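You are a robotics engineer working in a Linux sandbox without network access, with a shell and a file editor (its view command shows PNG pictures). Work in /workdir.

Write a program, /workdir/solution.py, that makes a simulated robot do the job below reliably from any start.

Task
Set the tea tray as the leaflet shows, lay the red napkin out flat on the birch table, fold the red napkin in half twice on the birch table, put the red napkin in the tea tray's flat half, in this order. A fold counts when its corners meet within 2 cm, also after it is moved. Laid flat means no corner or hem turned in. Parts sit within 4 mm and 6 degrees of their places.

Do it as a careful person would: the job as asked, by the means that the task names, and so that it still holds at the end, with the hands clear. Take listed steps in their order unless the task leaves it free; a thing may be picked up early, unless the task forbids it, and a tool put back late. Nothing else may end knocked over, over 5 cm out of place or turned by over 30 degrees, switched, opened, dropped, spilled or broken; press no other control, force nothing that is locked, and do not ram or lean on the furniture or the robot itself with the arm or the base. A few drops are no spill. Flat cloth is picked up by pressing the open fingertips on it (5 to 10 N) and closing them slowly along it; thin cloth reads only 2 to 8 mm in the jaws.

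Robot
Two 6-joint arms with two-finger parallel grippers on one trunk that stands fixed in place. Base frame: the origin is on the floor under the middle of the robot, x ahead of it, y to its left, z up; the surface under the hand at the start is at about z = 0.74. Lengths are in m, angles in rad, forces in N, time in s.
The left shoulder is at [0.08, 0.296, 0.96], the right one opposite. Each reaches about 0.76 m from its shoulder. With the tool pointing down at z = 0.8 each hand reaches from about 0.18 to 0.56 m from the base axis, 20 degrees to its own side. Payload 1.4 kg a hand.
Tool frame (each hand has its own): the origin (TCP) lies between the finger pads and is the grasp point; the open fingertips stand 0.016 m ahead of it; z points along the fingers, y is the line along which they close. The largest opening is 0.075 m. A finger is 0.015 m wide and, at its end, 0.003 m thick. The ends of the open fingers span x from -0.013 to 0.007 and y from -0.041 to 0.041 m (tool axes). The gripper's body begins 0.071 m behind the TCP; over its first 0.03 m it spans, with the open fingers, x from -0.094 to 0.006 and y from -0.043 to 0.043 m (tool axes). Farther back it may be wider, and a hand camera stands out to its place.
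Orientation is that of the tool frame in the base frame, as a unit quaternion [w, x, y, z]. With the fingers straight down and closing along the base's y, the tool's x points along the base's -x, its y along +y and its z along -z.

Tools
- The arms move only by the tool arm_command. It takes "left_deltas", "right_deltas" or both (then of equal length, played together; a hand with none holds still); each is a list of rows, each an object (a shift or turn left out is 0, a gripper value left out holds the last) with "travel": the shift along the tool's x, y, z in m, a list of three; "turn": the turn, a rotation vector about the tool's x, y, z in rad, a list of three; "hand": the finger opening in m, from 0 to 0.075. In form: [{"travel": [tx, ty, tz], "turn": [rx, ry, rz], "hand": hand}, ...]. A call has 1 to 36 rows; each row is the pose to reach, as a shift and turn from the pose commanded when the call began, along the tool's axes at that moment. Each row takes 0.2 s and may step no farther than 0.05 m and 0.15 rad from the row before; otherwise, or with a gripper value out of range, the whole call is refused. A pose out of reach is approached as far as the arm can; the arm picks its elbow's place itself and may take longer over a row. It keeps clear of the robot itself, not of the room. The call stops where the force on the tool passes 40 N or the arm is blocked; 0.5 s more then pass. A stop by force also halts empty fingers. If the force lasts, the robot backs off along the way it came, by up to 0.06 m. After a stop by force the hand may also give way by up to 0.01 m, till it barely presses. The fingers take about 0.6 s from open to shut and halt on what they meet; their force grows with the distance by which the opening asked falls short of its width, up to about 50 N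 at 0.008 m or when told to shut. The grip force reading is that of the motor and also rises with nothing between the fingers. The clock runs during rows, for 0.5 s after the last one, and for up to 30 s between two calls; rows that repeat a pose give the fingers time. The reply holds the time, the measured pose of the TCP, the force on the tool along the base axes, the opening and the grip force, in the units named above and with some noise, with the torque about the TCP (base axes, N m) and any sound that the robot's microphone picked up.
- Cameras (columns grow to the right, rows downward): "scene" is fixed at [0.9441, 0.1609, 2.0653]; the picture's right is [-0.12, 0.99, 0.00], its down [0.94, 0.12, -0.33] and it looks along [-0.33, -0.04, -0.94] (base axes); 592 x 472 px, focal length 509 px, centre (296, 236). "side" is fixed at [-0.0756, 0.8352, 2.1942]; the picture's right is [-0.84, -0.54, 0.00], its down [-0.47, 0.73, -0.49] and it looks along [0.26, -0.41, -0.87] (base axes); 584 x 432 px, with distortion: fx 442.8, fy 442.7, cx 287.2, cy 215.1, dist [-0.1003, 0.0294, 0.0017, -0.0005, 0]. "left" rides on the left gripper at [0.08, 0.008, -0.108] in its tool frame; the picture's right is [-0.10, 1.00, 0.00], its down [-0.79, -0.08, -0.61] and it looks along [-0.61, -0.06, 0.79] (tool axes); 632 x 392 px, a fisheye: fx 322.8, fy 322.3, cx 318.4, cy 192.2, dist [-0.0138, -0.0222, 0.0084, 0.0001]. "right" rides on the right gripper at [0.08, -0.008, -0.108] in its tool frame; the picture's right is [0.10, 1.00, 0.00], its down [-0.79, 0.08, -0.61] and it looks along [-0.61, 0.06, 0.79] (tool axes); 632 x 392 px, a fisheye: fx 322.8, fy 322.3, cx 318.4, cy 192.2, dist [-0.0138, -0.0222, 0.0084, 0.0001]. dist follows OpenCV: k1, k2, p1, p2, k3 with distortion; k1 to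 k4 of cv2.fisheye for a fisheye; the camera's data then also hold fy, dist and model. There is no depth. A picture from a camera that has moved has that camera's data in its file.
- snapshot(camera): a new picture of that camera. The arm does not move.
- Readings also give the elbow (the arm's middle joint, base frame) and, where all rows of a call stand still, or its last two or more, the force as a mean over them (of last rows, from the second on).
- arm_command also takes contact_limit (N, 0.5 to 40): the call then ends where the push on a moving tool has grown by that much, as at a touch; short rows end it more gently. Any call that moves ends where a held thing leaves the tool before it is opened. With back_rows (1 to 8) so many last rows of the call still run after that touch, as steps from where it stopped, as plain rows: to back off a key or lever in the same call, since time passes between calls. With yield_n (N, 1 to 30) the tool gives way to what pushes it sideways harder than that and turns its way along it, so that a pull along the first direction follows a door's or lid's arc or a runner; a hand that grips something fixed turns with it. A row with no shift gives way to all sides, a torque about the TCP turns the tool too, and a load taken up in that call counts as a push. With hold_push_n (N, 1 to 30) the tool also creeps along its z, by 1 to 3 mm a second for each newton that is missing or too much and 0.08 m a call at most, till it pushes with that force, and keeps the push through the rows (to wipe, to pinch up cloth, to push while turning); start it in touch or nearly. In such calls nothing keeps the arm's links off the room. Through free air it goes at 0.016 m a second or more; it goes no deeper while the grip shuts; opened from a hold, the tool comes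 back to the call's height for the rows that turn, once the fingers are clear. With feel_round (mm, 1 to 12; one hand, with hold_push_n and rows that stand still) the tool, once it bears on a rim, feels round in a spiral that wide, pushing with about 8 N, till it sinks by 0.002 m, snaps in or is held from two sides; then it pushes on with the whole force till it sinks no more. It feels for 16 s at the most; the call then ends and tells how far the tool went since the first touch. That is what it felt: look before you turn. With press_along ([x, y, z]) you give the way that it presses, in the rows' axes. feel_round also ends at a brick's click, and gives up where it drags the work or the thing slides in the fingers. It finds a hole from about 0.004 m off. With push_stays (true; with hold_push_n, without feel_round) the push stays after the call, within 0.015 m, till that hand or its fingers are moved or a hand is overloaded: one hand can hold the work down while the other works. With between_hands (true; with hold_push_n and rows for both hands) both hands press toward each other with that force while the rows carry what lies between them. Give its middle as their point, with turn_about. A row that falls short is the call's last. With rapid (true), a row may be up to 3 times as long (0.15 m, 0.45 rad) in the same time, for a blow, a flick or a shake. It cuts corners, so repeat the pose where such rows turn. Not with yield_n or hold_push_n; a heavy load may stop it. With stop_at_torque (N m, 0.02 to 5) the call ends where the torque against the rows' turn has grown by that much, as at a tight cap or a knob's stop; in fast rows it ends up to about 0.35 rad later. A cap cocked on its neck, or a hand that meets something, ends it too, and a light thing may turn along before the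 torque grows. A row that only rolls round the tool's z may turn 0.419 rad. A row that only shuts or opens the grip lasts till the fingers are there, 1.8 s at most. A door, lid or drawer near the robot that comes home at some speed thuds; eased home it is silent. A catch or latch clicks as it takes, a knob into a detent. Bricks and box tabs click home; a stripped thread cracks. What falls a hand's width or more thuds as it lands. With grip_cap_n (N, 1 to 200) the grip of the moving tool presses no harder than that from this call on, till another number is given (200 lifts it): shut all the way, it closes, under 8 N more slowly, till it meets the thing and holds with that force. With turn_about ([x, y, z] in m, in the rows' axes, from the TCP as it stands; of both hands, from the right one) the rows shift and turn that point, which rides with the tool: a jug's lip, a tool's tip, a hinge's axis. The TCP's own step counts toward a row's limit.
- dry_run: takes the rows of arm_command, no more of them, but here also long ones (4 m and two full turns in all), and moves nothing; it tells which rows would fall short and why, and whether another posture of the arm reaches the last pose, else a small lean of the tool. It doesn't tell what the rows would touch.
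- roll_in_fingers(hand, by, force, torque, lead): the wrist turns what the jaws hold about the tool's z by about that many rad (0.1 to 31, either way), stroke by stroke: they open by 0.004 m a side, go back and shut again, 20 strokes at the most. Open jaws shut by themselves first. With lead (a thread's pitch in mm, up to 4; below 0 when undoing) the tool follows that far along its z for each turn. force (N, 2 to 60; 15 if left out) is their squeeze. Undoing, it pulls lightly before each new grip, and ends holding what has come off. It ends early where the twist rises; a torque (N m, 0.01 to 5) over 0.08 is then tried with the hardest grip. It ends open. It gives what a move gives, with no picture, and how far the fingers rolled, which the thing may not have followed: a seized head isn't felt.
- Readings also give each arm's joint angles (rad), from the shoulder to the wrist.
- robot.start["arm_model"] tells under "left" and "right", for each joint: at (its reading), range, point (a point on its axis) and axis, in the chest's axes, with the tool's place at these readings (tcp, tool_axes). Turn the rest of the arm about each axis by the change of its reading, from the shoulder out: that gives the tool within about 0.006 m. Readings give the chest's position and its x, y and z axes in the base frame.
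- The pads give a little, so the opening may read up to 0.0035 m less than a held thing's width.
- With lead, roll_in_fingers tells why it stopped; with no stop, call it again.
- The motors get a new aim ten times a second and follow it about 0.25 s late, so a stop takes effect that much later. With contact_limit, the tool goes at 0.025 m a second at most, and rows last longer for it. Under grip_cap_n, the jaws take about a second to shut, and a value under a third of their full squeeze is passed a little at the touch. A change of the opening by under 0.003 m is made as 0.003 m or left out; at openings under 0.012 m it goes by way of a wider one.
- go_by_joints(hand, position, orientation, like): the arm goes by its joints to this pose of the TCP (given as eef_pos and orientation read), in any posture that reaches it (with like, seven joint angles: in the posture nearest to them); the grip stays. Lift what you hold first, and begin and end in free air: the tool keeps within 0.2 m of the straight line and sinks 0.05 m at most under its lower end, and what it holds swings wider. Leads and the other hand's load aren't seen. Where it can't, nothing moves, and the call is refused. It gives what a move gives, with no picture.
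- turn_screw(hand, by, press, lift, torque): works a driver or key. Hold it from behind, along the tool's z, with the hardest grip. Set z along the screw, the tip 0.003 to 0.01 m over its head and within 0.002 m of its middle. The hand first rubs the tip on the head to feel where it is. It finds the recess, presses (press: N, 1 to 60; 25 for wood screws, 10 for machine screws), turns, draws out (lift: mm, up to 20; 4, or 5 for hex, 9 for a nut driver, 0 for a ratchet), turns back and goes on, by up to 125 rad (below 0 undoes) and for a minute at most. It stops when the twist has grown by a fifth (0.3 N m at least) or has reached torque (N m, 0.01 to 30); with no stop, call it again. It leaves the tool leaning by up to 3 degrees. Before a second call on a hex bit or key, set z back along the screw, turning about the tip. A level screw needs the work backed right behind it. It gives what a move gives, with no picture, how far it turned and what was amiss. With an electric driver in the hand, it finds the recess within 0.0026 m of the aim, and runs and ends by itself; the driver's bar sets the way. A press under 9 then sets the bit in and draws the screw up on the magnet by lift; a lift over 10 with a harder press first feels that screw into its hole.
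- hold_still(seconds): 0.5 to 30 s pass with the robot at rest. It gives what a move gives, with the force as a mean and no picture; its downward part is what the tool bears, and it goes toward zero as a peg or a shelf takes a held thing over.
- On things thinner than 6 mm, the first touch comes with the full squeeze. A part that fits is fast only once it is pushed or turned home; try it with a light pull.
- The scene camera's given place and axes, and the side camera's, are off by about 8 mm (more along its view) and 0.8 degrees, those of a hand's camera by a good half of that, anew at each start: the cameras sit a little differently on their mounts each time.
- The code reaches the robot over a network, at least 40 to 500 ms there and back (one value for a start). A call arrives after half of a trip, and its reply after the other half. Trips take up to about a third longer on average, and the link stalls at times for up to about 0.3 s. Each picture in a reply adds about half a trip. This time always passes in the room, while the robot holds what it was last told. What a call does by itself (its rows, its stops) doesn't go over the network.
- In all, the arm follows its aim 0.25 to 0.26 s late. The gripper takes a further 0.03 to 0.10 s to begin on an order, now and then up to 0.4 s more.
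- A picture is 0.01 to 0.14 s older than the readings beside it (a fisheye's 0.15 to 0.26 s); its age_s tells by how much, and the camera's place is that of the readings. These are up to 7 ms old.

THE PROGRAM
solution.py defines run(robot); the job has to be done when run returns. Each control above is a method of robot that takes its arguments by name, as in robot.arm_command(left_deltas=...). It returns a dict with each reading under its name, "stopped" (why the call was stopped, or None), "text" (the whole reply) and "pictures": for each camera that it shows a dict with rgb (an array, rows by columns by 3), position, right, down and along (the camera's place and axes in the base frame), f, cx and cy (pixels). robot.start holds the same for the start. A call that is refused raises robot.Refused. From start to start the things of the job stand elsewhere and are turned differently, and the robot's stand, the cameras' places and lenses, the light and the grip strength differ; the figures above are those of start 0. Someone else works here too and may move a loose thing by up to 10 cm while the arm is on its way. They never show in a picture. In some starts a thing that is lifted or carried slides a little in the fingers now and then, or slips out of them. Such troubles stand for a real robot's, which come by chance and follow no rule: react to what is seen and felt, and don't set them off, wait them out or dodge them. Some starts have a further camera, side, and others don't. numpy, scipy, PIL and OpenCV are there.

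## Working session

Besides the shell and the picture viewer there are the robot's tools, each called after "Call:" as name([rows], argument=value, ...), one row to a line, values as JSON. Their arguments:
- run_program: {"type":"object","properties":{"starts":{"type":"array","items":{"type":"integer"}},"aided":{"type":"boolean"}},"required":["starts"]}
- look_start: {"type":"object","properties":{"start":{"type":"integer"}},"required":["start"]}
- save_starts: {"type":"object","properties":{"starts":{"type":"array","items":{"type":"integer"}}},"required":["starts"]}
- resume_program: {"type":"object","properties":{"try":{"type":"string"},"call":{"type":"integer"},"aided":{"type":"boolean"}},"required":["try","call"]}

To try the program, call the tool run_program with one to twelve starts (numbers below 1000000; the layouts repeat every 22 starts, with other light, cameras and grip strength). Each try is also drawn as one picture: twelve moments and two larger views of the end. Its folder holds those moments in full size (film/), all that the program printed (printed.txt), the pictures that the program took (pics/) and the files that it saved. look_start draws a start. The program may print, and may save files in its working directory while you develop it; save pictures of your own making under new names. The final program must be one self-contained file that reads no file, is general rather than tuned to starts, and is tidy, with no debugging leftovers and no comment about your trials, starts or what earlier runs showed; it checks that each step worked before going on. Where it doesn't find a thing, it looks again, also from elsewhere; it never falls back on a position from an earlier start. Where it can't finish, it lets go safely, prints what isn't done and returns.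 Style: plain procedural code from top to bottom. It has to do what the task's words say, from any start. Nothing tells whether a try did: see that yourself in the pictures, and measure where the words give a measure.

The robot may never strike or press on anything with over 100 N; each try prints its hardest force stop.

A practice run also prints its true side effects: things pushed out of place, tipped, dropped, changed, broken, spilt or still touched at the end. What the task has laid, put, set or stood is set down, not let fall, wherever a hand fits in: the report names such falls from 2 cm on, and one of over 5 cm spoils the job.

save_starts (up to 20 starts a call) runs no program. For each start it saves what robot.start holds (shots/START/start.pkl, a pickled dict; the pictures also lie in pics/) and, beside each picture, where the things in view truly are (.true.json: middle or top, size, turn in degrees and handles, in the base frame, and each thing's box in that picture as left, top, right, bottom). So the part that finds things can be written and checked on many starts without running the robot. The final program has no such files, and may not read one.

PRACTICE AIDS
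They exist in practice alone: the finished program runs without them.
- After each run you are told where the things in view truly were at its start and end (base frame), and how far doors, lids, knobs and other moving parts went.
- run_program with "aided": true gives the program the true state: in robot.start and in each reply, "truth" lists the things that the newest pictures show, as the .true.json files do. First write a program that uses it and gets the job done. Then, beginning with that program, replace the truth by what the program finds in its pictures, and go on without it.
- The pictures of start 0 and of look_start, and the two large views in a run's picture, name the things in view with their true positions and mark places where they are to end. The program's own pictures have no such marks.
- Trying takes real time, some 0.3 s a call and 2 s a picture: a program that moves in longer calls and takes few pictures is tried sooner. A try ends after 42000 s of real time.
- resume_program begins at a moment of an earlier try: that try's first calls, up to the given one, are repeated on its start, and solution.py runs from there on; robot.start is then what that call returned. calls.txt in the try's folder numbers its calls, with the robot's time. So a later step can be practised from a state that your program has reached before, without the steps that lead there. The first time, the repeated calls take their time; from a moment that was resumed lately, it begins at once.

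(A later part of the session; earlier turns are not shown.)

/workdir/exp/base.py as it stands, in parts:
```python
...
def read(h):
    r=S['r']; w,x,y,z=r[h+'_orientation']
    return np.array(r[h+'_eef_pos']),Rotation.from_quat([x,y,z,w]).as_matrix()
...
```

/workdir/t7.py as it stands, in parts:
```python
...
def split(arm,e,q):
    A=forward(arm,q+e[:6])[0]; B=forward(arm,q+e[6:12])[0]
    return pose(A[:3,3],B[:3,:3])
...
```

```bash
cd /workdir && cat > t175.py <<'E'
# all shake_out / open_half events
import glob,re,sys
for d in sorted(glob.glob('runs/1[1-4]*')):
    try: L=list(open(d+'/dbg.txt'))
    except: continue
    for i,l in enumerate(L):
        if l.startswith('  '+sys.argv[1]):
            b=[x for x in L[:i] if x.startswith('SHOT')]
            if not b: continue
            out=[]
            for x in L[i+1:]:
                if x.startswith(('  shake','  open','FLAT')): break
                if x.startswith('  pinch'): out.append('p'+','.join(re.findall(r"\((0\.\d+)",x)))
                if x.startswith('  !!') and 'reach' in x: out.append('R')
                if x.startswith('  cloth shift') and float(x.split()[-1])<.7: out.append('nofit')
                if x.startswith('SHOT'): out.append(x.split()[2]+' '+x.split()[6]+' '+''.join(re.findall(r'\[.*?\]',x)[:1+2*('hang' in x):2]).replace(' ',''))
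            print(d[5:8],d[14:],re.findall(r'\[.*?\]',b[-1])[0].replace(' ',''),*out)
E
python3 t175.py shake; echo; python3 t175.py open
```

```text
111 220 [17,20,4,12] p0.0025 hang 0.12 [264,59,263,29][54,306,276,26] flat 0.27 [150,15,157,33]
111 223 [36,21,28,32] p0.0026 hang 0.12 [244,31,26,235][131,332,318,327] flat 0.25 [251,26,13,244]
111 224 [315,22,307,72] p0.002 hang 0.19 [232,232,228,300][37,1,106,326] flat 0.36 [113,109,123,165]
111 230 [15,5,8,9] p0.0084 hang 0.1 [46,42,10,8][267,306,265,265] flat 0.19 [24,29,8,9]
111 232 [310,30,314,9] p0.0017 hang 0.15 [241,136,226,279][287,70,1,14] flat 0.35 [171,104,220,201]
111 232 [11,317,12,313] p0.0021 hang 0.15 [4,262,23,245][325,325,89,108] flat 0.24 [25,163,20,169]
111 234 [23,14,5,9] p0.0026 hang 0.1 [259,29,240,35][78,327,306,76] flat 0.28 [276,14,188,79]
111 234 [10,2,55,45] p0.0059 hang 0.12 [24,17,195,191][280,276,283,98] flat 0.27 [48,13,211,215]
111 234 [316,57,316,25] flat 0.46 [316,57,316,25]
111 236 [312,5,312,53] p0.0022 hang 0.14 [209,182,129,272][325,128,1,56] flat 0.34 [155,80,38,193]
111 238 [21,32,43,23] p0.0026 hang 0.18 [234,223,192,204][99,324,111,1] flat 0.35 [218,114,152,155]
111 238 [38,16,32,13] p0.0027 hang 0.11 [289,34,262,16][341,58,83,330] flat 0.35 [208,35,241,29]
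115 308 [307,11,312,7] p0.0023 hang 0.11 [223,58,235,23][303,89,87,299] flat 0.25 [194,45,203,7]
115 310 [9,10,4,3] p0.002 hang 0.16 [219,256,149,156][98,309,64,1] flat 0.31 [208,233,93,70]
115 311 [12,14,30,27] p0.0017 hang 0.14 [300,268,104,53][35,330,75,10] flat 0.43 [304,134,139,46]
115 312 [45,8,38,5] p0.002 hang 0.12 [264,20,277,38][82,332,316,48] flat 0.3 [263,16,269,58]
115 312 [311,6,313,4] p0.0022 hang 0.14 [259,41,268,58][55,308,344,77] flat 0.31 [177,25,174,88]
115 314 [7,7,5,3] p0.002 hang 0.15 [238,243,92,118][85,315,77,1] flat 0.37 [281,210,37,40]
115 316 [20,7,14,3] p0.0029 hang 0.12 [229,33,233,9][70,294,300,67] flat 0.29 [236,47,151,46]
115 318 [4,8,2,4] p0.003 hang 0.11 [242,22,263,44][77,314,299,40] flat 0.26 [235,22,252,26]
115 321 [29,32,3,10] p0.0019 hang 0.16 [243,308,74,121][100,343,37,1] flat 0.31 [146,123,93,82]
115 322 [9,9,6,9] p0.0021 hang 0.17 [214,229,174,175][84,294,72,1] flat 0.24 [211,192,96,87]
115 323 [4,4,2,3] p0.002 hang 0.1 [259,61,245,33][95,347,307,64] flat 0.31 [195,34,138,41]
115 323 [57,13,48,6] p0.0 flat 0.29 [58,14,48,5]
115 329 [21,6,8,12] p0.0017 hang 0.16 [280,251,72,57][31,298,58,1] flat 0.42 [295,238,62,28]
115 329 [62,12,54,7] p0.0 flat 0.28 [64,12,55,7]
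116 339 [306,46,311,26] p0.0019 hang 0.13 [203,152,126,272][300,103,1,44] flat 0.24 [119,155,145,129]
123 346 [311,16,318,15] p0.0027 hang 0.13 [224,18,203,43][332,118,111,312] flat 0.23 [175,58,119,42]
123 359 [310,16,310,7] R R R R R R R R R flat 0.49 [310,16,310,7]
123 360 [309,29,317,37] R R R p0.0 flat 0.53 [309,29,317,37]
141 403 [15,304,6,308] p0.002 hang 0.16 [238,219,214,209][88,309,102,1] flat 0.32 [179,157,105,94]
142 408 [51,5,62,12] p0.0026 hang 0.12 [247,6,255,21][79,322,317,64] flat 0.23 [262,3,233,39]
142 415 [20,52,22,51] p0.0036 hang 0.13 [112,38,10,82][180,290,260,260] flat 0.27 [211,39,19,243]
142 416 [16,129,11,122] p0.0 flat 0.33 [14,124,13,122]
144 440 [305,15,313,3] p0.0
144 440 [305,15,313,3] p0.0027 hang 0.12 [96,27,127,33][220,139,121,220] flat 0.28 [71,57,139,31]
145 464 [15,111,15,113] p0.0023 hang 0.16 [227,235,88,141][89,310,79,1] flat 0.33 [217,95,149,100]
145 468 [21,299,5,314] p0.0018 hang 0.13 [182,91,214,96][1,161,250,43] flat 0.36 [145,219,105,109]
145 469 [29,27,25,10] p0.0018 hang 0.16 [288,204,192,152][40,325,123,1] flat 0.34 [154,133,95,82]
145 470 [18,125,10,117] p0.0022 hang 0.17 [305,218,188,173][38,343,126,1] flat 0.39 [239,145,112,154]
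145 472 [307,4,307,1] p0.0018 hang 0.11 [119,26,127,66][219,127,120,205] flat 0.21 [59,44,142,77]
145 473 [308,13,315,5] R R R R R R R R R R R R R R
145 473 [308,13,315,5] R R R R R R R R R R R R R R R R R R R R R R R R R R R R flat 0.51 [308,13,315,5]
146 483 [48,7,19,53] p0.003 hang 0.11 [221,8,247,35][101,309,309,71] flat 0.24 [234,9,195,73]
146 492 [212,10,237,20] p0.0027 hang 0.14 [163,60,147,53][318,161,124,266] flat 0.24 [119,89,107,40]

110 208 [240,7,244,4] took 0.35 [233,4,235,2] hang 0.09 [29,14,13,46][61,68,55,55] laid 0.23 [20,7,26,47] R fold2 0.25 [19,6,27,48]
144 440 [305,15,313,3] p0.0,0.002
144 440 [305,15,313,3] R R R R R R R R R
144 444 [309,12,315,3] p0.0019,0.0019 hang 0.12 [167,214,171,288][324,270,82,46] laid 0.46 [144,143,196,262] flat 0.56 [264,180,196,159]
144 448 [310,10,317,5] p0.0019,0.0019 hang 0.17 [192,202,251,267][309,276,75,55] laid 0.6 [190,158,318,197] flat 0.66 [229,115,318,153]
144 460 [305,8,314,2] p0.0018,0.0018 hang 0.12 [180,268,239,250][306,306,42,60] laid 0.52 [188,158,214,211] flat 0.52 [250,143,213,256]
144 460 [22,307,12,314] p0.0022,0.0014 hang 0.13 [242,211,309,160][55,272,337,38] laid 0.59 [252,177,256,147] flat 0.6 [263,137,277,148]
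145 468 [315,19,311,3] p0.0018,0.0021 hang 0.17 [219,24,144,161][102,294,309,246] laid 0.31 [176,22,142,174] flat 0.35 [181,21,174,177]
145 468 [21,299,5,314] R R R R R R R R
145 468 [21,299,5,314] R R R R R R R R
145 472 [307,4,307,1] R R R R R R R R R R R
145 472 [307,4,307,1] R R R R R R R R R R R
145 473 [308,13,315,5] R R R R R R R R R R R
145 473 [308,13,315,5] R R R R R R R R R R R R R R R R R R R R R R R R
```

```bash
cd /workdir && for s in 472 473; do awk '/  open/{c++} c==1' runs/145_start$s/dbg.txt | head -14 | cut -c1-230; done;  awk '/  shake/{c++} c==1' runs/145_start473/dbg.txt | head -4 | cut -c1-230
```

```text
  open -0.59 {'l': [(73, 30), (75, 37)], 'r': [(73, 40), (-270, 42)]}
  !! 833 1203.5 ['right hand out of reach, approached as far as the arm can: row 18 (row 18: the arm would meet the other arm; short by 0.013 m and 0.035 rad)']
  !! 834 1204.5 ['left hand out of reach, approached as far as the arm can: row 2 (row 2: the arm would meet the other arm; short by 0.009 m and 0.0 rad)']
  !! 835 1205.5 ["right hand out of reach, approached as far as the arm can: row 2 (row 2: the arm can't take that pose from this posture; short by 0.011 m and 0.0 rad)"]
  !! 836 1206.4 ['left hand out of reach, approached as far as the arm can: row 2 (row 2: the arm would meet the other arm; short by 0.037 m and 0.0 rad)']
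  !! 837 1207.2 ['right hand out of reach, approached as far as the arm can: row 1 (row 1: the arm would meet the other arm; short by 0.018 m and 0.052 rad)']
  !! 839 1209.8 ["right hand out of reach, approached as far as the arm can: row 3 (row 3: the arm can't take that pose from this posture; short by 0.015 m and 0.0 rad)"]
  !! 841 1212.5 ['right hand out of reach, approached as far as the arm can: row 2 (row 2: the arm would meet the other arm; short by 0.01 m and 0.017 rad)']
  !! 842 1213.3 ['left hand out of reach, approached as far as the arm can: row 1 (row 1: the arm would meet the other arm; short by 0.008 m and 0.0 rad)']
  !! 843 1214.3 ["right hand out of reach, approached as far as the arm can: row 2 (row 2: the arm can't take that pose from this posture; short by 0.012 m and 0.0 rad)"]
  !! 844 1215.3 ['left hand out of reach, approached as far as the arm can: row 2 (row 2: the arm would meet the other arm; short by 0.03 m and 0.0 rad)']
  !! 845 1216.1 ['right hand out of reach, approached as far as the arm can: row 1 (row 1: the arm would meet the other arm; short by 0.018 m and 0.017 rad)']
  open -0.35 {'l': [(-90, 40), (-76, 40)], 'r': [(75, 40), (89, 30)]}
  !! 677 1241.3 ['right hand out of reach, approached as far as the arm can: row 21 (row 21: the arm would meet the other arm; short by 0.014 m and 0.0 rad)']
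  !! 678 1242.5 ['left hand out of reach, approached as far as the arm can: row 1 (row 1: the arm would meet the other arm; short by 0.006 m and 0.0 rad)']
  !! 679 1244.0 ['right hand out of reach, approached as far as the arm can: row 3 (row 3: the arm is stretched; short by 0.004 m and 0.0 rad)']
  !! 680 1246.0 ["right hand out of reach, approached as far as the arm can: row 4 (row 4: the arm can't take that pose from this posture; short by 0.009 m and 0.0 rad)"]
  !! 684 1253.9 ['right hand out of reach, approached as far as the arm can: row 6 (row 6: the arm would meet the other arm; short by 0.011 m and 0.0 rad)']
  !! 685 1255.0 ['left hand out of reach, approached as far as the arm can: row 1 (row 1: the arm would meet the other arm; short by 0.008 m and 0.0 rad)']
  !! 686 1257.0 ["right hand out of reach, approached as far as the arm can: row 5 (row 5: the arm can't take that pose from this posture; short by 0.008 m and 0.0 rad)"]
  !! 688 1261.3 ['right hand out of reach, approached as far as the arm can: row 6 (row 6: the arm would meet the other arm; short by 0.017 m and 0.0 rad)']
  !! 689 1263.3 ['stopped in row 5 (left hand): the arm was blocked (arm near the other arm); the commanded pose is now the measured one']
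  !! 690 1264.9 ['left hand out of reach, approached as far as the arm can: row 3 (row 3: the arm would meet the other arm; short by 0.02 m and 0.0 rad)']
  !! 691 1266.1 ['left hand out of reach, approached as far as the arm can: row 1 (row 1: the arm would meet the other arm; short by 0.007 m and 0.0 rad)']
  !! 692 1267.5 ["right hand out of reach, approached as far as the arm can: row 2 (row 2: the arm can't take that pose from this posture; short by 0.01 m and 0.0 rad)"]
  shake -inf None
  !! 725 1331.8 ['right hand out of reach, approached as far as the arm can: row 1 (row 1: the arm would meet the other arm; short by 0.02 m and 0.035 rad)']
  !! 726 1333.0 ['left hand out of reach, approached as far as the arm can: row 1 (row 1: the arm would meet the other arm; short by 0.015 m and 0.017 rad)']
  !! 727 1334.1 ['left hand out of reach, approached as far as the arm can: row 1 (row 1: the arm would meet the other arm; short by 0.006 m and 0.0 rad)']
```

```bash
cd /workdir && cat t136.py; time python3 t136.py 141,142,145,146 2>&1 | cut -c1-200
```

```text
# per-layer corner offsets (mm) after fold 1, fold 2, tray. cached in corn.pkl
from dv import *
import sys,dv,os
C=pickle.load(open('corn.pkl','rb')) if os.path.exists('corn.pkl') else {}
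A=[]
for d in sum([sorted(glob.glob(f'runs/{r}*')) for r in sys.argv[1].split(',')],[]):
    run=d[5:]
    if run not in C:
        S=[(int(l.split()[1]),l.split()[2],float(l.split()[6])) for l in open(d+'/dbg.txt') if l.startswith('SHOT') and 'sides' in l]; out=[]
        if any(t=='fold1' or t=='fold2' for c,t,o in S):
            for c,t,o in S:
                w=state(run,c); T=alltruth(dv._L[run][0][:40]); n=w['robot'].truth['red napkin']
                p=apply(on_table(w['places']['table'])@inverse(on_table(np.r_[T['birch table']['top'][:2],0])),n['own_corners'])
                out.append((t,o,p,[hand_pose(w,h) for h in HANDS],w.get('trail')))
        C[run]=out; dv._L.clear()
    S=C[run]; tags=[s[0] for s in S]
    if 'fold1' not in tags or 'flat' not in tags: continue
    k=tags.index('fold1'); flat=[s for s in S[:k] if s[0]=='flat'][-1][2]; _,_,p,_,tr=S[k]; al=turned(tr,np.pi/2)
    far=np.argsort(-p[:,:2]@al); o=[]
    for pair in (far[:2],far[2:]): o+=list(pair[np.argsort(flat[pair,0])])   # far-bottom, far-top, near-bottom, near-top
    F=lambda v:' '.join('%3.0f'%x for x in np.ravel(v)*1000)
    B=np.array([tr,al]).T; row=[(p[o[1]]-p[o[0]])[:2]@B,(p[o[3]]-p[o[2]])[:2]@B]
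    s=f'{run[:3]} {run[9:]} {"".join(map(str,o))} F1 far {F(row[0])} near {F(row[1])}'
    for tag in ('fold2','tray'):
        q=[x for x in S if x[0]==tag and x[1]<.42]
        if not q: continue
        _,_,p,_,t2=q[-1]
        if tag=='tray': t2=toward(np.pi)
        B=np.array([turned(t2,np.pi/2),t2]).T; r=[(p[i]-p[o[0]])[:2]@B for i in (o[1],o[3],o[2])]; row+=r
        s+=f' | {tag[:2]} '+' ,'.join(F(x) for x in r)+f' g{cdist(p,p).max()*1000:.0f}'
    if len(row)==8: A.append(row)
    print(s)
pickle.dump(C,open('corn.pkl','wb'))
if A: print('mean',F(np.mean(A,0))); print('std ',F(np.std(A,0)))
141 396 3021 F1 far  -1   3 near  -2  11 | fo  -1  -8 ,  5 -12 ,  8  -3 g15 | tr   2  -4 ,  6 -12 ,  8  -4 g16
141 398 3021 F1 far -13   6 near  -0  11 | fo  -4  -3 , 11 -21 ,  8  -4 g25 | tr   1  -2 , 10 -17 ,  9  -5 g21
141 399 3021 F1 far  -5   5 near  -4  16 | fo   2  -6 ,  1 -12 ,  4   6 g20 | tr   2  -5 , -4 -14 , -2   3 g19
141 400 3021 F1 far  -1   2 near  -1   9 | fo   1  -2 , -3  -2 ,  1   2 g8 | tr   3  -1 , -5  -8 , -2   1 g13
141 401 3021 F1 far  -1   4 near   4   2 | fo   2  -1 , -1   4 , -1   1 g8 | tr   3   0 ,-10  -5 ,-10  -4 g15
141 402 3021 F1 far  -3  -3 near  -2   6 | fo  -2  -4 , -4  -2 , -2   3 g8 | tr   2  -4 , -5  -7 , -3   1 g11
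141 403 0132 F1 far  12  -8 near  -1  -6
141 404 3021 F1 far  -7  -3 near   1   6 | fo  -2  -2 , -7   3 , -2   4 g9 | tr   2  -2 , -8  -0 , -5   3 g12
141 405 3021 F1 far  -7   3 near   4   8 | fo  -1  -8 , -5  -7 , -5  -1 g12 | tr   3  -4 , -5  -9 , -6  -3 g14
141 406 3021 F1 far  -8   2 near   1   0 | fo  -3  -3 ,  4  -7 ,  5 -10 g11 | tr   2  -4 ,  4  -7 ,  2  -5 g9
141 407 3021 F1 far -23  28 near   7  55
142 408 3021 F1 far  -8   4 near  -3  10 | fo  -3   3 , -4   6 ,  0   6 g7 | tr  -1   3 ,  0   6 ,  4   5 g7
142 409 3021 F1 far  -9   2 near  -6  13 | fo  -4  -7 ,  5 -15 ,  8   1 g19 | tr  -1  -4 , -1 -19 ,  5  -3 g21
142 410 3021 F1 far   0   4 near  -1   7 | fo   1  -3 , -1   0 ,  7   4 g10 | tr   4  -2 ,  0   2 ,  4   5 g8
142 411 3021 F1 far -19   9 near   2  14 | fo  -7  -2 ,  7 -25 ,  4  -2 g27 | tr   0   0 ,  4 -16 ,  1  -2 g17
142 412 3021 F1 far   0  -1 near  -4   6 | fo   3  -5 , -3   5 ,  4   7 g12 | tr   5  -3 , -1   0 ,  1   5 g9
142 413 3021 F1 far  -1   6 near   1  10 | fo   2  -1 ,  1  -1 ,  2  -0 g5 | tr   3  -0 ,  1  -6 ,  1  -1 g8
142 414 2310 F1 far   2  -2 near   1   3 | fo  -2  -2 , -1  -2 , -2   1 g3 | tr   1  -2 , -6  -2 , -5   4 g9
142 415 3021 F1 far  20  13 near  17  16 | fo  40   3 , 63 -25 ,-37   2 g104
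142 416 3021 F1 far  -4   3 near  -1  10 | fo  98 -73 ,100 -89 , 10   4 g134
142 417 3021 F1 far -19   5 near  -0  14 | fo  -6  -4 ,  1 -13 , -0   1 g14 | tr   1  -3 , -2  -5 , -0   2 g7
142 429 3021 F1 far  -3   2 near   3   7 | fo   3  -4 , -7   4 , -4   6 g15 | tr   8  -2 , -4  -7 , -6   1 g15
145 462 3021 F1 far  -1  -0 near  -2  10 | fo  -3  -8 ,  3 -13 ,  4   1 g17 | tr   2  -6 , -3 -11 , -2  -0 g16
145 463 3021 F1 far  -3  -1 near  -0   6 | fo   1  -7 ,  5  -1 ,  7   2 g11 | tr  -0  -6 ,-12  -8 ,-10  -1 g16
145 464 3021 F1 far  -0  16 near   9  22 | fo  -4   7 , -5   8 , -5   0 g10 | tr  -3   5 , -2   7 ,  1   2 g9
145 465 3021 F1 far  -2   3 near  -3  11 | fo   3 -17 ,  0  -7 ,  4   2 g19 | tr   5 -13 , -8 -12 , -5   2 g18
145 466 3021 F1 far  -5   3 near  -4  13 | fo  -6  -4 ,  8  -8 , 13  -1 g19 | tr   0  -3 ,-42  14 ,-32  26 g46
145 467 3021 F1 far  -2   5 near   2   8 | fo   4  -4 ,  3   2 ,  4   3 g8 | tr   2  -4 ,  0 -22 , -1  -1 g23
145 468 1203 F1 far  19   1 near   1   3 | fo   4   4 , -6   3 , -3  -3 g10 | tr   1   6 , -4   5 , -0   2 g9
145 469 3021 F1 far  -5   2 near  -5  13 | fo   5  -9 , 25 -20 , 25   0 g37
145 470 3021 F1 far  -2   2 near  -1   6 | fo 101 -59 ,108 -75 , 10   2 g131
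145 471 3021 F1 far  -2   3 near  -3  11 | fo   3  -3 ,  6 -12 ,  9  -0 g16 | tr   2  -3 , -2 -12 ,  1  -2 g15
145 472 3021 F1 far   5  -3 near   4  -2
145 473 3021 F1 far  -4   3 near   1  10
146 474 3021 F1 far  -5   3 near  -3  10 | fo  -0  -6 ,  6  -7 ,  7  -1 g10 | tr   2  -0 ,  3 -11 ,  4  -1 g12
146 476 3021 F1 far   0   1 near  -1   9 | fo   2  -4 , -5  -1 ,  0   3 g11 | tr   2  -2 , -5  -7 , -2   1 g11
146 477 3021 F1 far  -3   2 near   2  12 | fo   3  -5 ,  9  -9 , 10  -2 g13 | tr   2  -1 ,  4 -12 ,  5  -2 g13
146 478 3021 F1 far  -2   0 near   1   5 | fo   8 -12 ,  0  -3 ,  0  -1 g14 | tr   7  -7 , -3  -6 , -2  -2 g11
146 480 3021 F1 far -19  -1 near  -1  10 | fo   6 -14 , -1 -12 , -4  10 g26 | tr   3 -11 , -8 -10 ,-10   6 g21
146 482 3021 F1 far   1   2 near  -4   7 | fo   2  -8 ,  6 -10 ,  8   1 g12 | tr   4  -5 ,  3 -11 ,  3   0 g12
146 483 3021 F1 far -11   2 near  -3  11 | fo   5 -53 , 14  -6 , 19  -1 g54
146 490 3201 F1 far  -3   1 near  -1   1 | fo   5 -23 , 12 -15 , 14  -8 g24 | tr  11 -18 ,  7 -14 ,  7  -1 g21
146 492 3021 F1 far   3  -2 near   1   4 | fo -14  14 ,-223  47 ,-231  52 g237
mean  -4   3  -0   9   0  -5   1  -6   3   1   2  -3  -3  -7  -1   1
std    7   4   3   4   4   6   5   8   5   4   3   4   8   8   7   5
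real	0m4.657s
user	0m2.791s
sys	0m1.658s
```

```bash
cd /workdir; cat t168.py | head -30
```

```text
from dv import *
import sys,dv
exec(open('t140.py').read().split('for a in')[0].split('import sys,dv')[1])
def hand(log,c):
    im=list(log[c][2]['pictures'].values())[0]['rgb'][0:392,56:576].astype(np.float32); return cv2.resize(np.uint8(np.clip(255*(im/np.percentile(im,99.5))**0.9,0,255)),(400,300))
for run in sys.argv[1].split(','):
    log=load(run); lines=[l for l in open(f'runs/{run}/dbg.txt') if l.startswith('SHOT')]; S=[(int(l.split()[1]),l.split()[2]) for l in lines]
    g=lambda tag:[c for c,t in S if t==tag][-1]
    for l in lines[-5:]: print(l.strip())
    ims+=[top(run,log,g('fold2')),hand(log,g('taken')),hand(log,g('hang')),hand(log,g('laid')),top(run,log,g('tray'))]; L+=[run,'taken','hang','laid','']
    dv._L.clear()
sheet(ims,'a',5,float(sys.argv[2]),L)
```

```bash
cd /workdir && python3 t168.py 145_start467,145_start466,142_start409,141_start398,146_start490 0.8 | cut -c1-130; grep -h "to tray" runs/14[1256]*/dbg.txt | tr -d "'" | tr '\n' ' '
```

```text
SHOT 659 fold2 t 992 open 0.26 top 17 sides [8, 4, 5, 6] diag [7, 6] z [1, 6, 2, 1] w [750, 750]
SHOT 695 taken t 1045 open 0.24 top 30 sides [10, 12, 2, 6] diag [6, 11] z [1, 6, 2, 1] w [20, 750]
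SHOT 697 hang t 1049 open 0.19 top 101 sides [9, 14, 2, 6] diag [7, 12] z [1, 5, 2, 1] w [20, 750]
SHOT 699 laid t 1054 open 0.24 top 36 sides [20, 22, 2, 4] diag [5, 24] z [6, 11, 7, 6] w [20, 750]
SHOT 705 tray t 1063 open 0.26 top 38 sides [19, 22, 2, 4] diag [4, 23] z [6, 12, 7, 6] w [749, 750]
SHOT 843 fold2 t 1309 open 0.25 top 21 sides [17, 11, 13, 7] diag [19, 13] z [1, 9, 2, 2] w [748, 748]
SHOT 879 taken t 1369 open 0.26 top 33 sides [17, 20, 1, 5] diag [5, 21] z [1, 9, 3, 2] w [18, 748]
SHOT 881 hang t 1374 open 0.22 top 98 sides [54, 21, 43, 2] diag [44, 53] z [1, 18, 11, 2] w [18, 748]
SHOT 883 laid t 1380 open 0.27 top 35 sides [49, 18, 43, 3] diag [46, 47] z [6, 13, 6, 6] w [18, 748]
SHOT 890 tray t 1391 open 0.27 top 39 sides [46, 17, 41, 3] diag [43, 45] z [6, 13, 6, 6] w [748, 748]
SHOT 653 fold2 t 1140 open 0.27 top 14 sides [16, 19, 8, 8] diag [14, 19] z [1, 11, 2, 1] w [750, 747]
SHOT 688 taken t 1201 open 0.25 top 27 sides [16, 19, 8, 7] diag [13, 20] z [1, 11, 3, 2] w [28, 747]
SHOT 690 hang t 1207 open 0.2 top 101 sides [16, 20, 7, 7] diag [12, 21] z [1, 11, 2, 1] w [25, 747]
SHOT 692 laid t 1212 open 0.24 top 36 sides [18, 19, 6, 4] diag [5, 21] z [6, 16, 7, 6] w [28, 747]
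SHOT 698 tray t 1222 open 0.27 top 28 sides [18, 19, 6, 4] diag [6, 21] z [6, 16, 7, 6] w [747, 747]
SHOT 689 fold2 t 1042 open 0.27 top 17 sides [25, 19, 9, 5] diag [12, 25] z [1, 9, 2, 2] w [750, 750]
SHOT 729 taken t 1103 open 0.26 top 22 sides [23, 19, 10, 5] diag [11, 25] z [1, 9, 2, 2] w [36, 750]
SHOT 731 hang t 1107 open 0.2 top 99 sides [21, 16, 8, 4] diag [10, 22] z [1, 9, 2, 2] w [36, 750]
SHOT 733 laid t 1112 open 0.24 top 43 sides [19, 14, 10, 1] diag [9, 20] z [6, 14, 6, 6] w [34, 750]
SHOT 740 tray t 1122 open 0.26 top 35 sides [19, 14, 10, 2] diag [9, 21] z [6, 14, 6, 6] w [750, 750]
SHOT 869 fold2 t 1340 open 0.27 top 19 sides [8, 11, 24, 16] diag [18, 19] z [2, 4, 1, 3] w [751, 751]
SHOT 905 taken t 1394 open 0.24 top 31 sides [8, 11, 24, 11] diag [18, 14] z [2, 4, 1, 3] w [32, 751]
SHOT 907 hang t 1399 open 0.19 top 102 sides [9, 13, 25, 11] diag [20, 15] z [7, 8, 1, 6] w [30, 751]
SHOT 909 laid t 1404 open 0.22 top 46 sides [13, 7, 22, 7] diag [18, 17] z [6, 8, 6, 6] w [30, 751]
SHOT 915 tray t 1413 open 0.26 top 35 sides [13, 8, 21, 7] diag [18, 16] z [9, 11, 6, 8] w [751, 751]
  to tray 0.29 {l: [(53, 10), (49, 42)]}   to tray 0.33 {l: [(48, 10), (47, 36)]}   to tray 0.33 {l: [(-135, 10), (-121, 30)]}   to tray -0.07 {l: [(16, 30), (15, 48)]}   to tray -0.01 {l: [(80, 20), (61, 31)]}   to tray -0.06 {l: [(32, 30), (28, 42)]}   to tray -0.77 {l: [(30, 30), (29, 48)]}   to tray 0.33 {l: [(48, 10), (44, 36)]}   to tray 0.31 {l: [(46, 10), (45, 37)]}   to tray 0.31 {l: [(42, 10), (43, 37)]}   to tray -0.0 {l: [(28, 20), (30, 46)]}   to tray 0.31 {l: [(48, 10), (47, 37)]}   to tray 0.28 {l: [(50, 10), (46, 41)]}   to tray 0.29 {l: [(45, 10), (43, 42)]}   to tray 0.31 {l: [(51, 10), (43, 37)]}   to tray 0.33 {l: [(-130, 10), (-120, 30)]}   to tray 0.28 {l: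 [(45, 10), (46, 41)]}   to tray -0.29 {l: [(18, 30), (7, 40)]}   to tray 0.31 {l: [(47, 10), (49, 37)]}   to tray 0.0 {l: [(15, 30), (16, 40)]}   to tray 0.33 {l: [(47, 10), (47, 36)]}   to tray 0.33 {l: [(-126, 10), (-120, 30)]}   to tray -0.22 {l: [(16, 30), (15, 48)]}   to tray -0.35 {l: [(22, 30), (15, 45)]}   to tray 0.02 {l: [(33, 20), (28, 42)]}   to tray 0.33 {l: [(47, 10), (45, 36)]}   to tray 0.29 {l: [(45, 10), (44, 42)]}   to tray 0.31 {l: [(51, 10), (45, 37)]}   to tray 0.28 {l: [(46, 10), (46, 41)]}   to tray 0.29 {l: [(49, 10), (43, 42)]}   to tray 0.33 {l: [(-136, 10), (-120, 30)]}   to tray 0.28 {l: [(43, 10), (43, 41)]}   to tray -0.06 {l: [(36, 30), (28, 42)]} 
```

View /workdir/v/a.png

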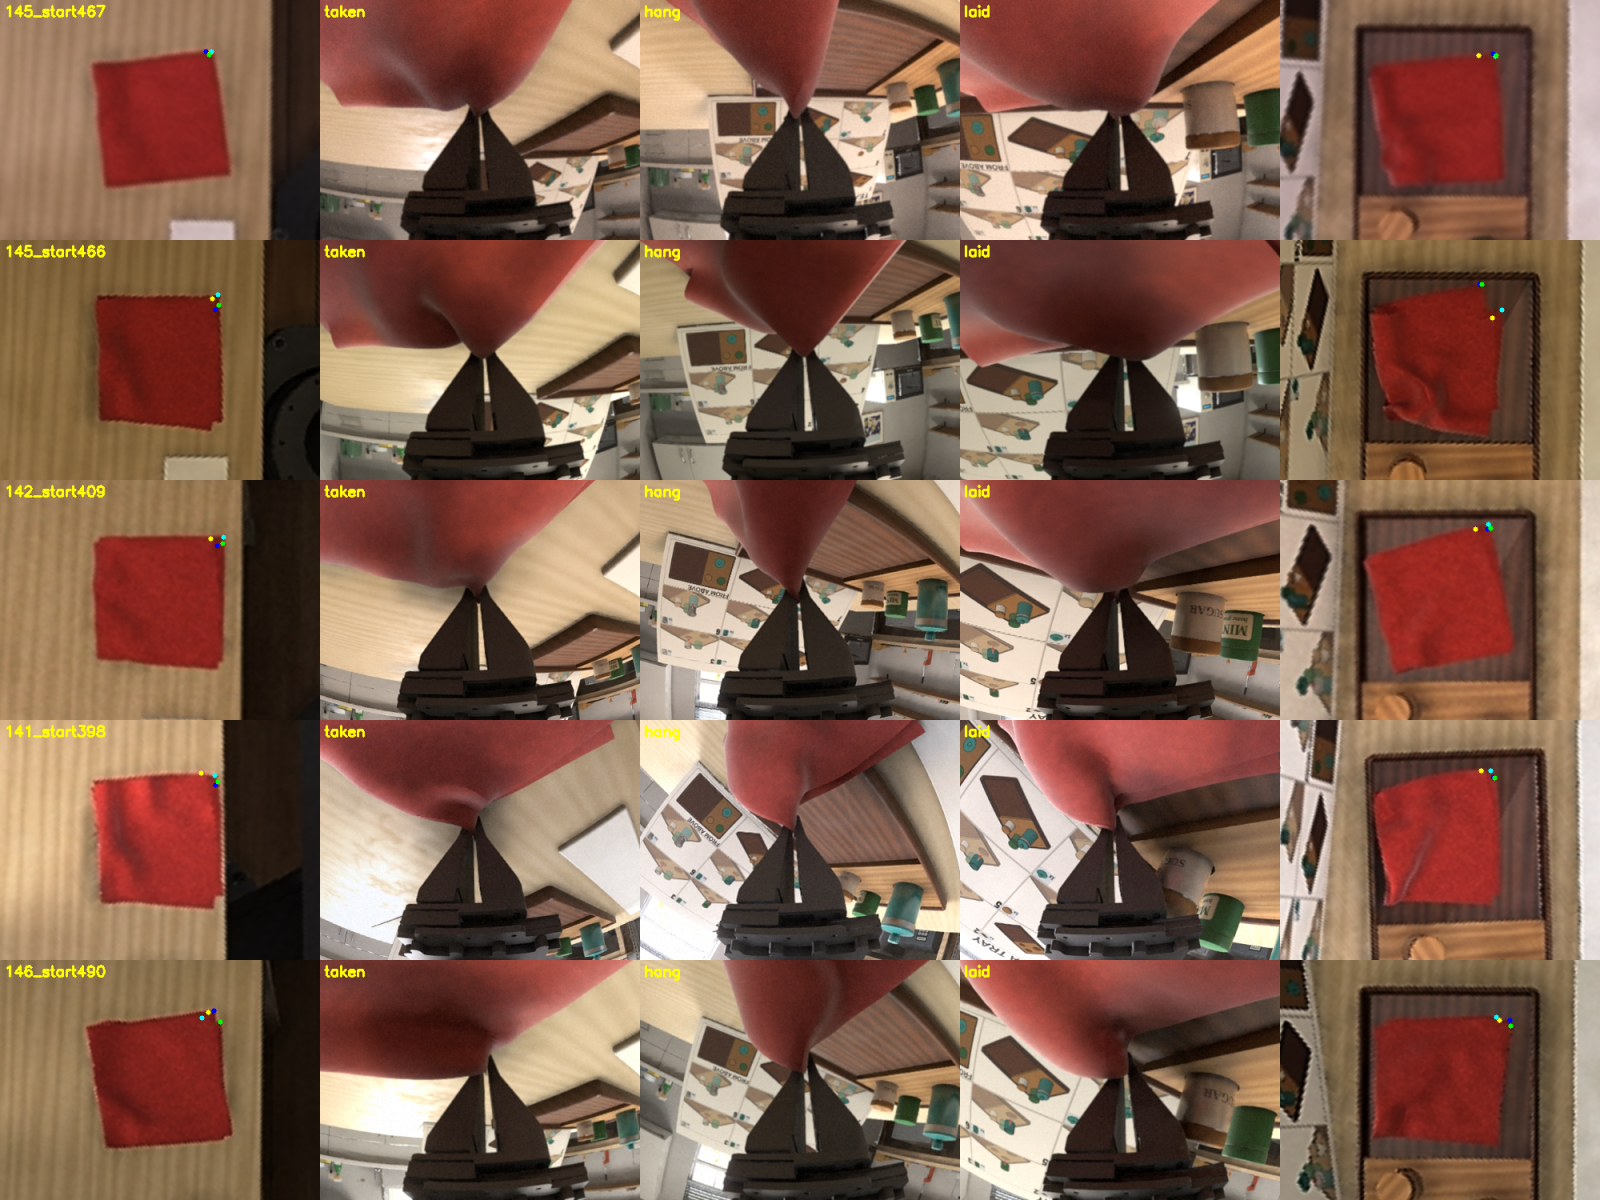

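```bash
cd /workdir && cat > t176.py <<'E'
import glob,re,sys
R=[]
for d in sorted(glob.glob('runs/11[2-6]*')+glob.glob('runs/123*')+glob.glob('runs/1[4-9]*')):
    try: L=list(open(d+'/dbg.txt'))
    except: continue
    g=lambda l:max(map(int,re.findall(r':(\d+)',l)))
    f2=None;p=None;plan=None
    for l in L:
        if l.startswith('FOLD2'): f2=g(l)
        if l.startswith('  to tray'): plan=l[10:].strip().replace("'",'');p=None
        if l.startswith('  press') and plan: pr=re.findall(r'\[(.*?)\]',l)[0].replace(' ','')+l[l.rfind(','):-3]
        if l.startswith('  pinch') and plan: p=float(re.findall(r"\((0\.\d+)",l)[0])
        if l.startswith('TRAY') and p is not None: R.append((p,d[5:8],d[14:],f2,g(l),g(l)-f2,plan,pr)); plan=None
for r in sorted(R): print(*r)
E
python3 t176.py
```

```text
0.0017 145 463 10 15 5 0.0 {l: [(15, 30), (16, 40)]} 2.2,-3.7,-2., -0.9
0.0018 141 396 15 16 1 0.29 {l: [(53, 10), (49, 42)]} -2.2,1.8,0.6, 0.7
0.0018 142 413 5 8 3 0.31 {l: [(51, 10), (43, 37)]} -1.6,1.9,0.4, 0.6
0.0018 144 455 28 28 0 0.28 {l: [(48, 10), (46, 41)]} -1.4,0.9,-0.5, 0.7
0.0018 145 466 19 45 26 -0.22 {l: [(16, 30), (15, 48)]} 0.6,-1.4,-1.3, -0.2
0.0019 116 334 14 13 -1 0.14 {l: [(43, 30), (43, 42)]} -2.,2.8,0., 0.7
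0.0019 116 339 16 12 -4 0.3 {l: [(46, 10), (43, 38)]} -1.1,1.5,-0.7, 0.6
0.0019 142 417 14 7 -7 0.28 {l: [(45, 10), (46, 41)]} -0.7,0.9,-0.7, 0.1
0.0019 146 474 9 12 3 0.29 {l: [(45, 10), (44, 42)]} -0.2,0.7,-3.1, 0.0
0.002 144 453 13 13 0 0.0 {l: [(26, 20), (29, 42)]} -0.4,1.,-3.1, 0.3
0.002 145 467 7 22 15 -0.35 {l: [(22, 30), (15, 45)]} 1.8,-0.2,-1.8, -0.4
0.0021 123 348 11 7 -4 0.33 {l: [(-147, 10), (-120, 30)]} -1.2,2.5,-0.7, -0.5
0.0021 145 468 10 8 -2 0.02 {l: [(33, 20), (28, 42)]} -1.1,0.6,-2.7, 0.4
0.0022 141 404 9 12 3 -0.77 {l: [(30, 30), (29, 48)]} -0.2,0.2,-3.3, 0.0
0.0022 142 414 3 8 5 0.33 {l: [(-130, 10), (-120, 30)]} -0.6,1.6,-0.6, -0.6
0.0022 144 441 7 14 7 -1.23 {l: [(34, 30), (30, 40)]} -1.7,0.4,-5.1, 0.4
0.0022 144 442 10 13 3 0.33 {l: [(45, 10), (48, 36)]} -1.6,1.1,0.7, 0.5
0.0022 146 477 13 12 -1 0.28 {l: [(46, 10), (46, 41)]} -0.6,1.1,-1.8, 0.4
0.0023 116 340 6 8 2 0.29 {l: [(52, 10), (45, 42)]} -1.7,1.5,-0.9, 0.5
0.0023 142 411 27 16 -11 0.28 {l: [(50, 10), (46, 41)]} -1.1,0.4,-1.6, 0.0
0.0023 144 459 11 14 3 0.28 {l: [(47, 10), (46, 41)]} -1.6,1.8,0.1, 0.5
0.0025 123 354 14 11 -3 0.31 {l: [(46, 10), (47, 37)]} -1.1,0.8,-0.1, 0.2
0.0025 141 402 8 11 3 -0.06 {l: [(32, 30), (28, 42)]} -1.3,1.1,-1.9, 0.5
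0.0025 142 410 10 8 -2 0.31 {l: [(48, 10), (47, 37)]} -1.,0.9,-0., 0.5
0.0025 145 465 19 18 -1 0.33 {l: [(-126, 10), (-120, 30)]} -0.1,1.3,-2.2, -0.2
0.0025 146 476 11 11 0 0.31 {l: [(51, 10), (45, 37)]} -0.5,-0.6,-3.2, 0.2
0.0025 146 478 14 10 -4 0.29 {l: [(49, 10), (43, 42)]} -1.2,1.8,0.5, 0.6
0.0026 112 256 11 25 14 0.77 {l: [(42, 10), (46, 42)]} -1.8,1.8,-1.1, 0.5
0.0026 116 336 34 22 -12 -0.11 {l: [(29, 20), (14, 39)]} -3.2,1.8,-2.1, 0.7
0.0026 116 343 4 14 10 0.1 {l: [(-118, 20), (-120, 21)]} -0.6,0.6,-3.3, -0.4
0.0026 141 405 12 14 2 0.33 {l: [(48, 10), (44, 36)]} -0.6,1.1,1.1, 0.1
0.0026 142 408 7 6 -1 0.31 {l: [(42, 10), (43, 37)]} -1.1,0.7,-1., 0.5
0.0026 144 443 9 26 17 0.33 {l: [(-139, 10), (-121, 30)]} -0.6,0.9,-2., -0.5
0.0027 112 243 21 17 -4 0.66 {l: [(42, 30), (45, 33)]} -0.5,0.2,-4.8, 0.1
0.0027 114 295 15 17 2 0.36 {l: [(41, 10), (45, 33)]} -0.8,1.,-2.4, 0.4
0.0027 116 330 13 14 1 0.29 {l: [(48, 10), (48, 42)]} -1.1,1.3,0.6, 0.5
0.0027 143 425 14 21 7 -0.06 {l: [(-75, 30), (-122, 39)]} -0.7,-0.6,-7.2, -0.5
0.0028 114 292 30 21 -9 0.29 {l: [(41, 10), (44, 42)]} -1.3,1.3,-0.3, 0.9
0.0028 116 335 8 8 0 -0.12 {l: [(32, 30), (14, 39)]} -1.7,1.7,-1.8, 0.6
0.0028 142 409 18 21 3 -0.0 {l: [(28, 20), (30, 46)]} -0.7,0.7,-4.4, 0.3
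0.0028 146 480 25 21 -4 0.33 {l: [(-136, 10), (-120, 30)]} -1.2,0.6,-0.2, -0.4
0.0029 114 291 11 8 -3 0.0 {l: [(45, 30), (45, 42)]} -0.6,1.5,-2.4, 0.2
0.0029 116 331 5 7 2 0.08 {l: [(29, 20), (30, 40)]} -1.4,1.3,-0., 0.5
0.0029 146 482 12 11 -1 0.28 {l: [(43, 10), (43, 41)]} 0.1,0.1,-3.3, 0.1
0.003 123 347 8 7 -1 0.31 {l: [(46, 10), (44, 37)]} -1.6,1.,-0.4, 0.4
0.003 123 350 12 10 -2 0.18 {l: [(39, 10), (43, 42)]} -1.,1.5,-2.8, 0.4
0.003 141 399 19 18 -1 0.33 {l: [(-135, 10), (-121, 30)]} -0.8,0.1,-0.7, -0.2
0.003 141 401 8 14 6 -0.01 {l: [(80, 20), (61, 31)]} -2.7,1.4,-8.8, 0.8
0.003 145 462 16 15 -1 0.31 {l: [(47, 10), (49, 37)]} -1.2,1.4,1., 0.7
0.0031 112 245 17 21 4 0.8 {l: [(-152, 10), (-121, 30)]} 0.6,0.,0.9, -0.1
0.0031 114 289 14 14 0 0.33 {l: [(-138, 0), (-121, 30)]} 0.2,1.4,-0.9, -0.3
0.0031 115 314 11 11 0 0.01 {l: [(68, 20), (61, 31)]} -1.1,-0.5,-2.7, -0.4
0.0031 144 447 27 23 -4 -0.56 {l: [(78, 30), (55, 46)]} -0.3,0.1,-4.7, 0.2
0.0031 145 464 10 8 -2 0.33 {l: [(47, 10), (47, 36)]} -1.,1.,-0.4, 0.3
0.0031 145 471 15 14 -1 0.33 {l: [(47, 10), (45, 36)]} -1.5,1.4,-0.4, 0.4
0.0032 112 242 21 17 -4 0.73 {l: [(35, 10), (48, 42)]} -0.9,1.,0.1, 0.3
0.0032 112 244 23 14 -9 0.77 {l: [(40, 10), (47, 42)]} -1.3,0.7,-1.6, 0.4
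0.0032 113 251 21 17 -4 0.36 {l: [(40, 10), (45, 33)]} -1.7,2.3,-0.4, 0.6
0.0032 114 300 18 12 -6 0.29 {l: [(38, 10), (46, 42)]} -0.8,0.9,-2., 0.3
0.0032 146 490 23 21 -2 -0.06 {l: [(36, 30), (28, 42)]} -2.2,1.7,-3.3, 0.6
0.0034 112 246 53 56 3 0.58 {l: [(-147, 10), (-119, 31)]} 2.7,-0.4,0.8, 0.3
0.0034 113 247 10 10 0 0.22 {l: [(-137, 10), (-118, 31)]} -1.,0.7,-0.7, -0.4
0.0034 113 262 14 9 -5 0.31 {l: [(-139, 10), (-122, 30)]} -0.7,2.,1.6, -0.2
0.0034 123 351 11 7 -4 0.17 {l: [(42, 10), (46, 37)]} -0.5,1.,-0.8, 0.2
0.0034 141 400 7 13 6 -0.07 {l: [(16, 30), (15, 48)]} 2.,-0.7,-3.6, -0.3
0.0034 141 406 11 8 -3 0.31 {l: [(46, 10), (45, 37)]} -1.8,1.1,0.7, 0.5
0.0034 142 412 12 8 -4 0.29 {l: [(45, 10), (43, 42)]} -0.3,0.1,-0.8, 0.2
0.0034 142 429 15 15 0 -0.29 {l: [(18, 30), (7, 40)]} 1.3,-2.,-0.8, -0.5
0.0035 112 252 27 19 -8 0.77 {l: [(30, 10), (45, 42)]} -0.3,-0.3,-0.5, -0.1
0.0036 112 258 13 5 -8 0.64 {l: [(43, 10), (60, 35)]} -1.6,0.1,-0.1, 0.1
0.0036 113 260 15 19 4 0.33 {l: [(-141, 10), (-120, 30)]} -1.8,1.5,2., -0.8
0.0036 123 345 17 13 -4 0.17 {l: [(44, 10), (46, 37)]} -0.7,0.6,0.7, 0.4
0.0036 141 398 24 21 -3 0.33 {l: [(48, 10), (47, 36)]} -1.5,0.9,0.9, 0.5
0.0036 144 460 22 17 -5 0.28 {l: [(47, 10), (43, 41)]} -2.7,2.3,-1.7, 0.8
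0.0038 112 250 10 17 7 0.78 {l: [(-137, 0), (-120, 21)]} -0.4,-0.,-1.4, -0.3
0.0038 112 254 13 7 -6 0.77 {l: [(37, 10), (43, 42)]} 0.7,-0.3,-1.8, -0.2
0.0039 113 259 7 5 -2 0.29 {l: [(39, 10), (43, 42)]} -2.3,1.5,1., 0.5
0.0039 113 277 13 19 6 0.33 {l: [(-142, 10), (-119, 16)]} 0.8,0.4,-0.2, 0.1
0.0039 114 287 10 20 10 0.08 {l: [(29, 20), (31, 40)]} 2.,-1.9,-1.8, -0.3
0.0039 116 333 10 12 2 0.33 {l: [(-132, 10), (-121, 30)]} -0.8,0.9,0.3, -0.4
0.0039 123 341 13 12 -1 -0.41 {l: [(17, 30), (7, 40)]} 1.1,-1.9,0., -0.6
0.0042 113 257 16 9 -7 0.29 {l: [(37, 10), (46, 42)]} 0.2,1.,-0., 0.0
0.0046 114 298 7 9 2 0.33 {l: [(-144, 10), (-122, 30)]} -1.6,1.6,-2.5, -0.7
```

```bash
cd /workdir && for r in 112_start242 113_start251 114_start289 115_start314 116_start330 123_start345 141_start398; do echo $r $(grep -h "^CORNER_INSET" runs/$r/solution.py | cut -c1-24) $(grep -h "take_cloth(w, red, routes, .*OPEN" runs/$r/solution.py); done; python3 - <<'E'
import re
for r in ('113_start251',):
    s=open(f'/workdir/runs/{r}/solution.py').read()
    for n in ('pinch','draw_into_tray'):
        m=re.search(r'^def %s\(.*?(?=^def |^# ---|\Z)'%n,s,re.S|re.M); print(''.join(l for l in m.group(0).splitlines(True) if 'DBG' not in l).rstrip()+'\n') if m else print('no',n)
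E
grep -n "def four_corners" -A22 src/e_cloth.py
```

```text
112_start242 if not routes or not take_cloth(w, red, routes, force, OPEN, True):
113_start251 CORNER_INSET = 0.025 if routes and take_cloth(w, red, routes, 5, OPEN, True):
114_start289 CORNER_INSET = 0.025 if routes and take_cloth(w, red, routes, 5, OPEN, True):
115_start314 CORNER_INSET = 0.014 if routes and take_cloth(w, red, routes, 5, OPEN, True):
116_start330 CORNER_INSET = 0.014 if routes and take_cloth(w, red, routes, 5, OPEN, True):
123_start345 CORNER_INSET = 0.014 if routes and take_cloth(w, red, routes, 5, OPEN, True):
141_start398 CORNER_INSET = 0.014 if routes and take_cloth(w, red, routes, 5, OPEN, True):
def pinch(w, targets, force):
    """Press open fingertips on the cloth and close them slowly along it. Returns each hand's pressing pose and its
    opening before."""
    touching = press(w, targets, force)
    pressed = {hand: (aim(w, hand), opening(w, hand)) for hand in targets}
    for share in np.r_[np.linspace(0, 1, 8)[1:], 1]:
        play(w, {hand: [frame] for hand, (frame, _) in pressed.items()},
             {hand: (1 - share) * width for hand, (_, width) in pressed.items()}, grip_cap_n=200)
    move_hands(w, {hand: [shifted(frame, 0.003 * UP)] for hand, frame in touching.items()}, 0.05)
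    return pressed

def draw_into_tray(w, red, outline):
    """Squeeze the folded napkin's closed corner, which holds all four layers, and draw it into the tray."""
    corners = four_corners(outline)
    closed = closed_corner(w, corners)
    mark, routes = plan_to_tray(w, corners[closed], bearing(corners[closed - 2] - corners[closed]))
    if routes and take_cloth(w, red, routes, 5, OPEN, True):
        carry(w, routes, 0.08)
        withdraw(w, ["left"], 0.035)

107:def four_corners(outline):
108-    """The corners of the four straight sides that fit an outline best, anticlockwise."""
109-    corners = cv2.boxPoints(cv2.minAreaRect(np.float32(outline))).astype(float)
110-    corners = corners[::int(np.sign(area_of(corners)))]
111-
112-    def misfit(x):
113-        return np.r_[beyond(x.reshape(4, 2), outline), 0.1 * (x - corners.ravel())]
114-
115-    return least_squares(misfit, corners.ravel(), loss="cauchy", f_scale=0.002).x.reshape(4, 2)
116-
117-
118-def tips_of(outline):
119-    """The indices of a four-cornered outline's corners, anticlockwise."""
120-    corners = four_corners(outline)
121-    ways = unit(sides_of(corners))
122-    return (outline @ (np.roll(ways, 1, 0) - ways).T).argmax(0)
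123-
124-
125-def side_middles(outline):
126-    """The middles of a four-cornered outline's sides, anticlockwise."""
127-    tips = outline[tips_of(outline)]
128-    return outline[cdist(tips + sides_of(tips) / 2, outline).argmin(1)]
129-
```

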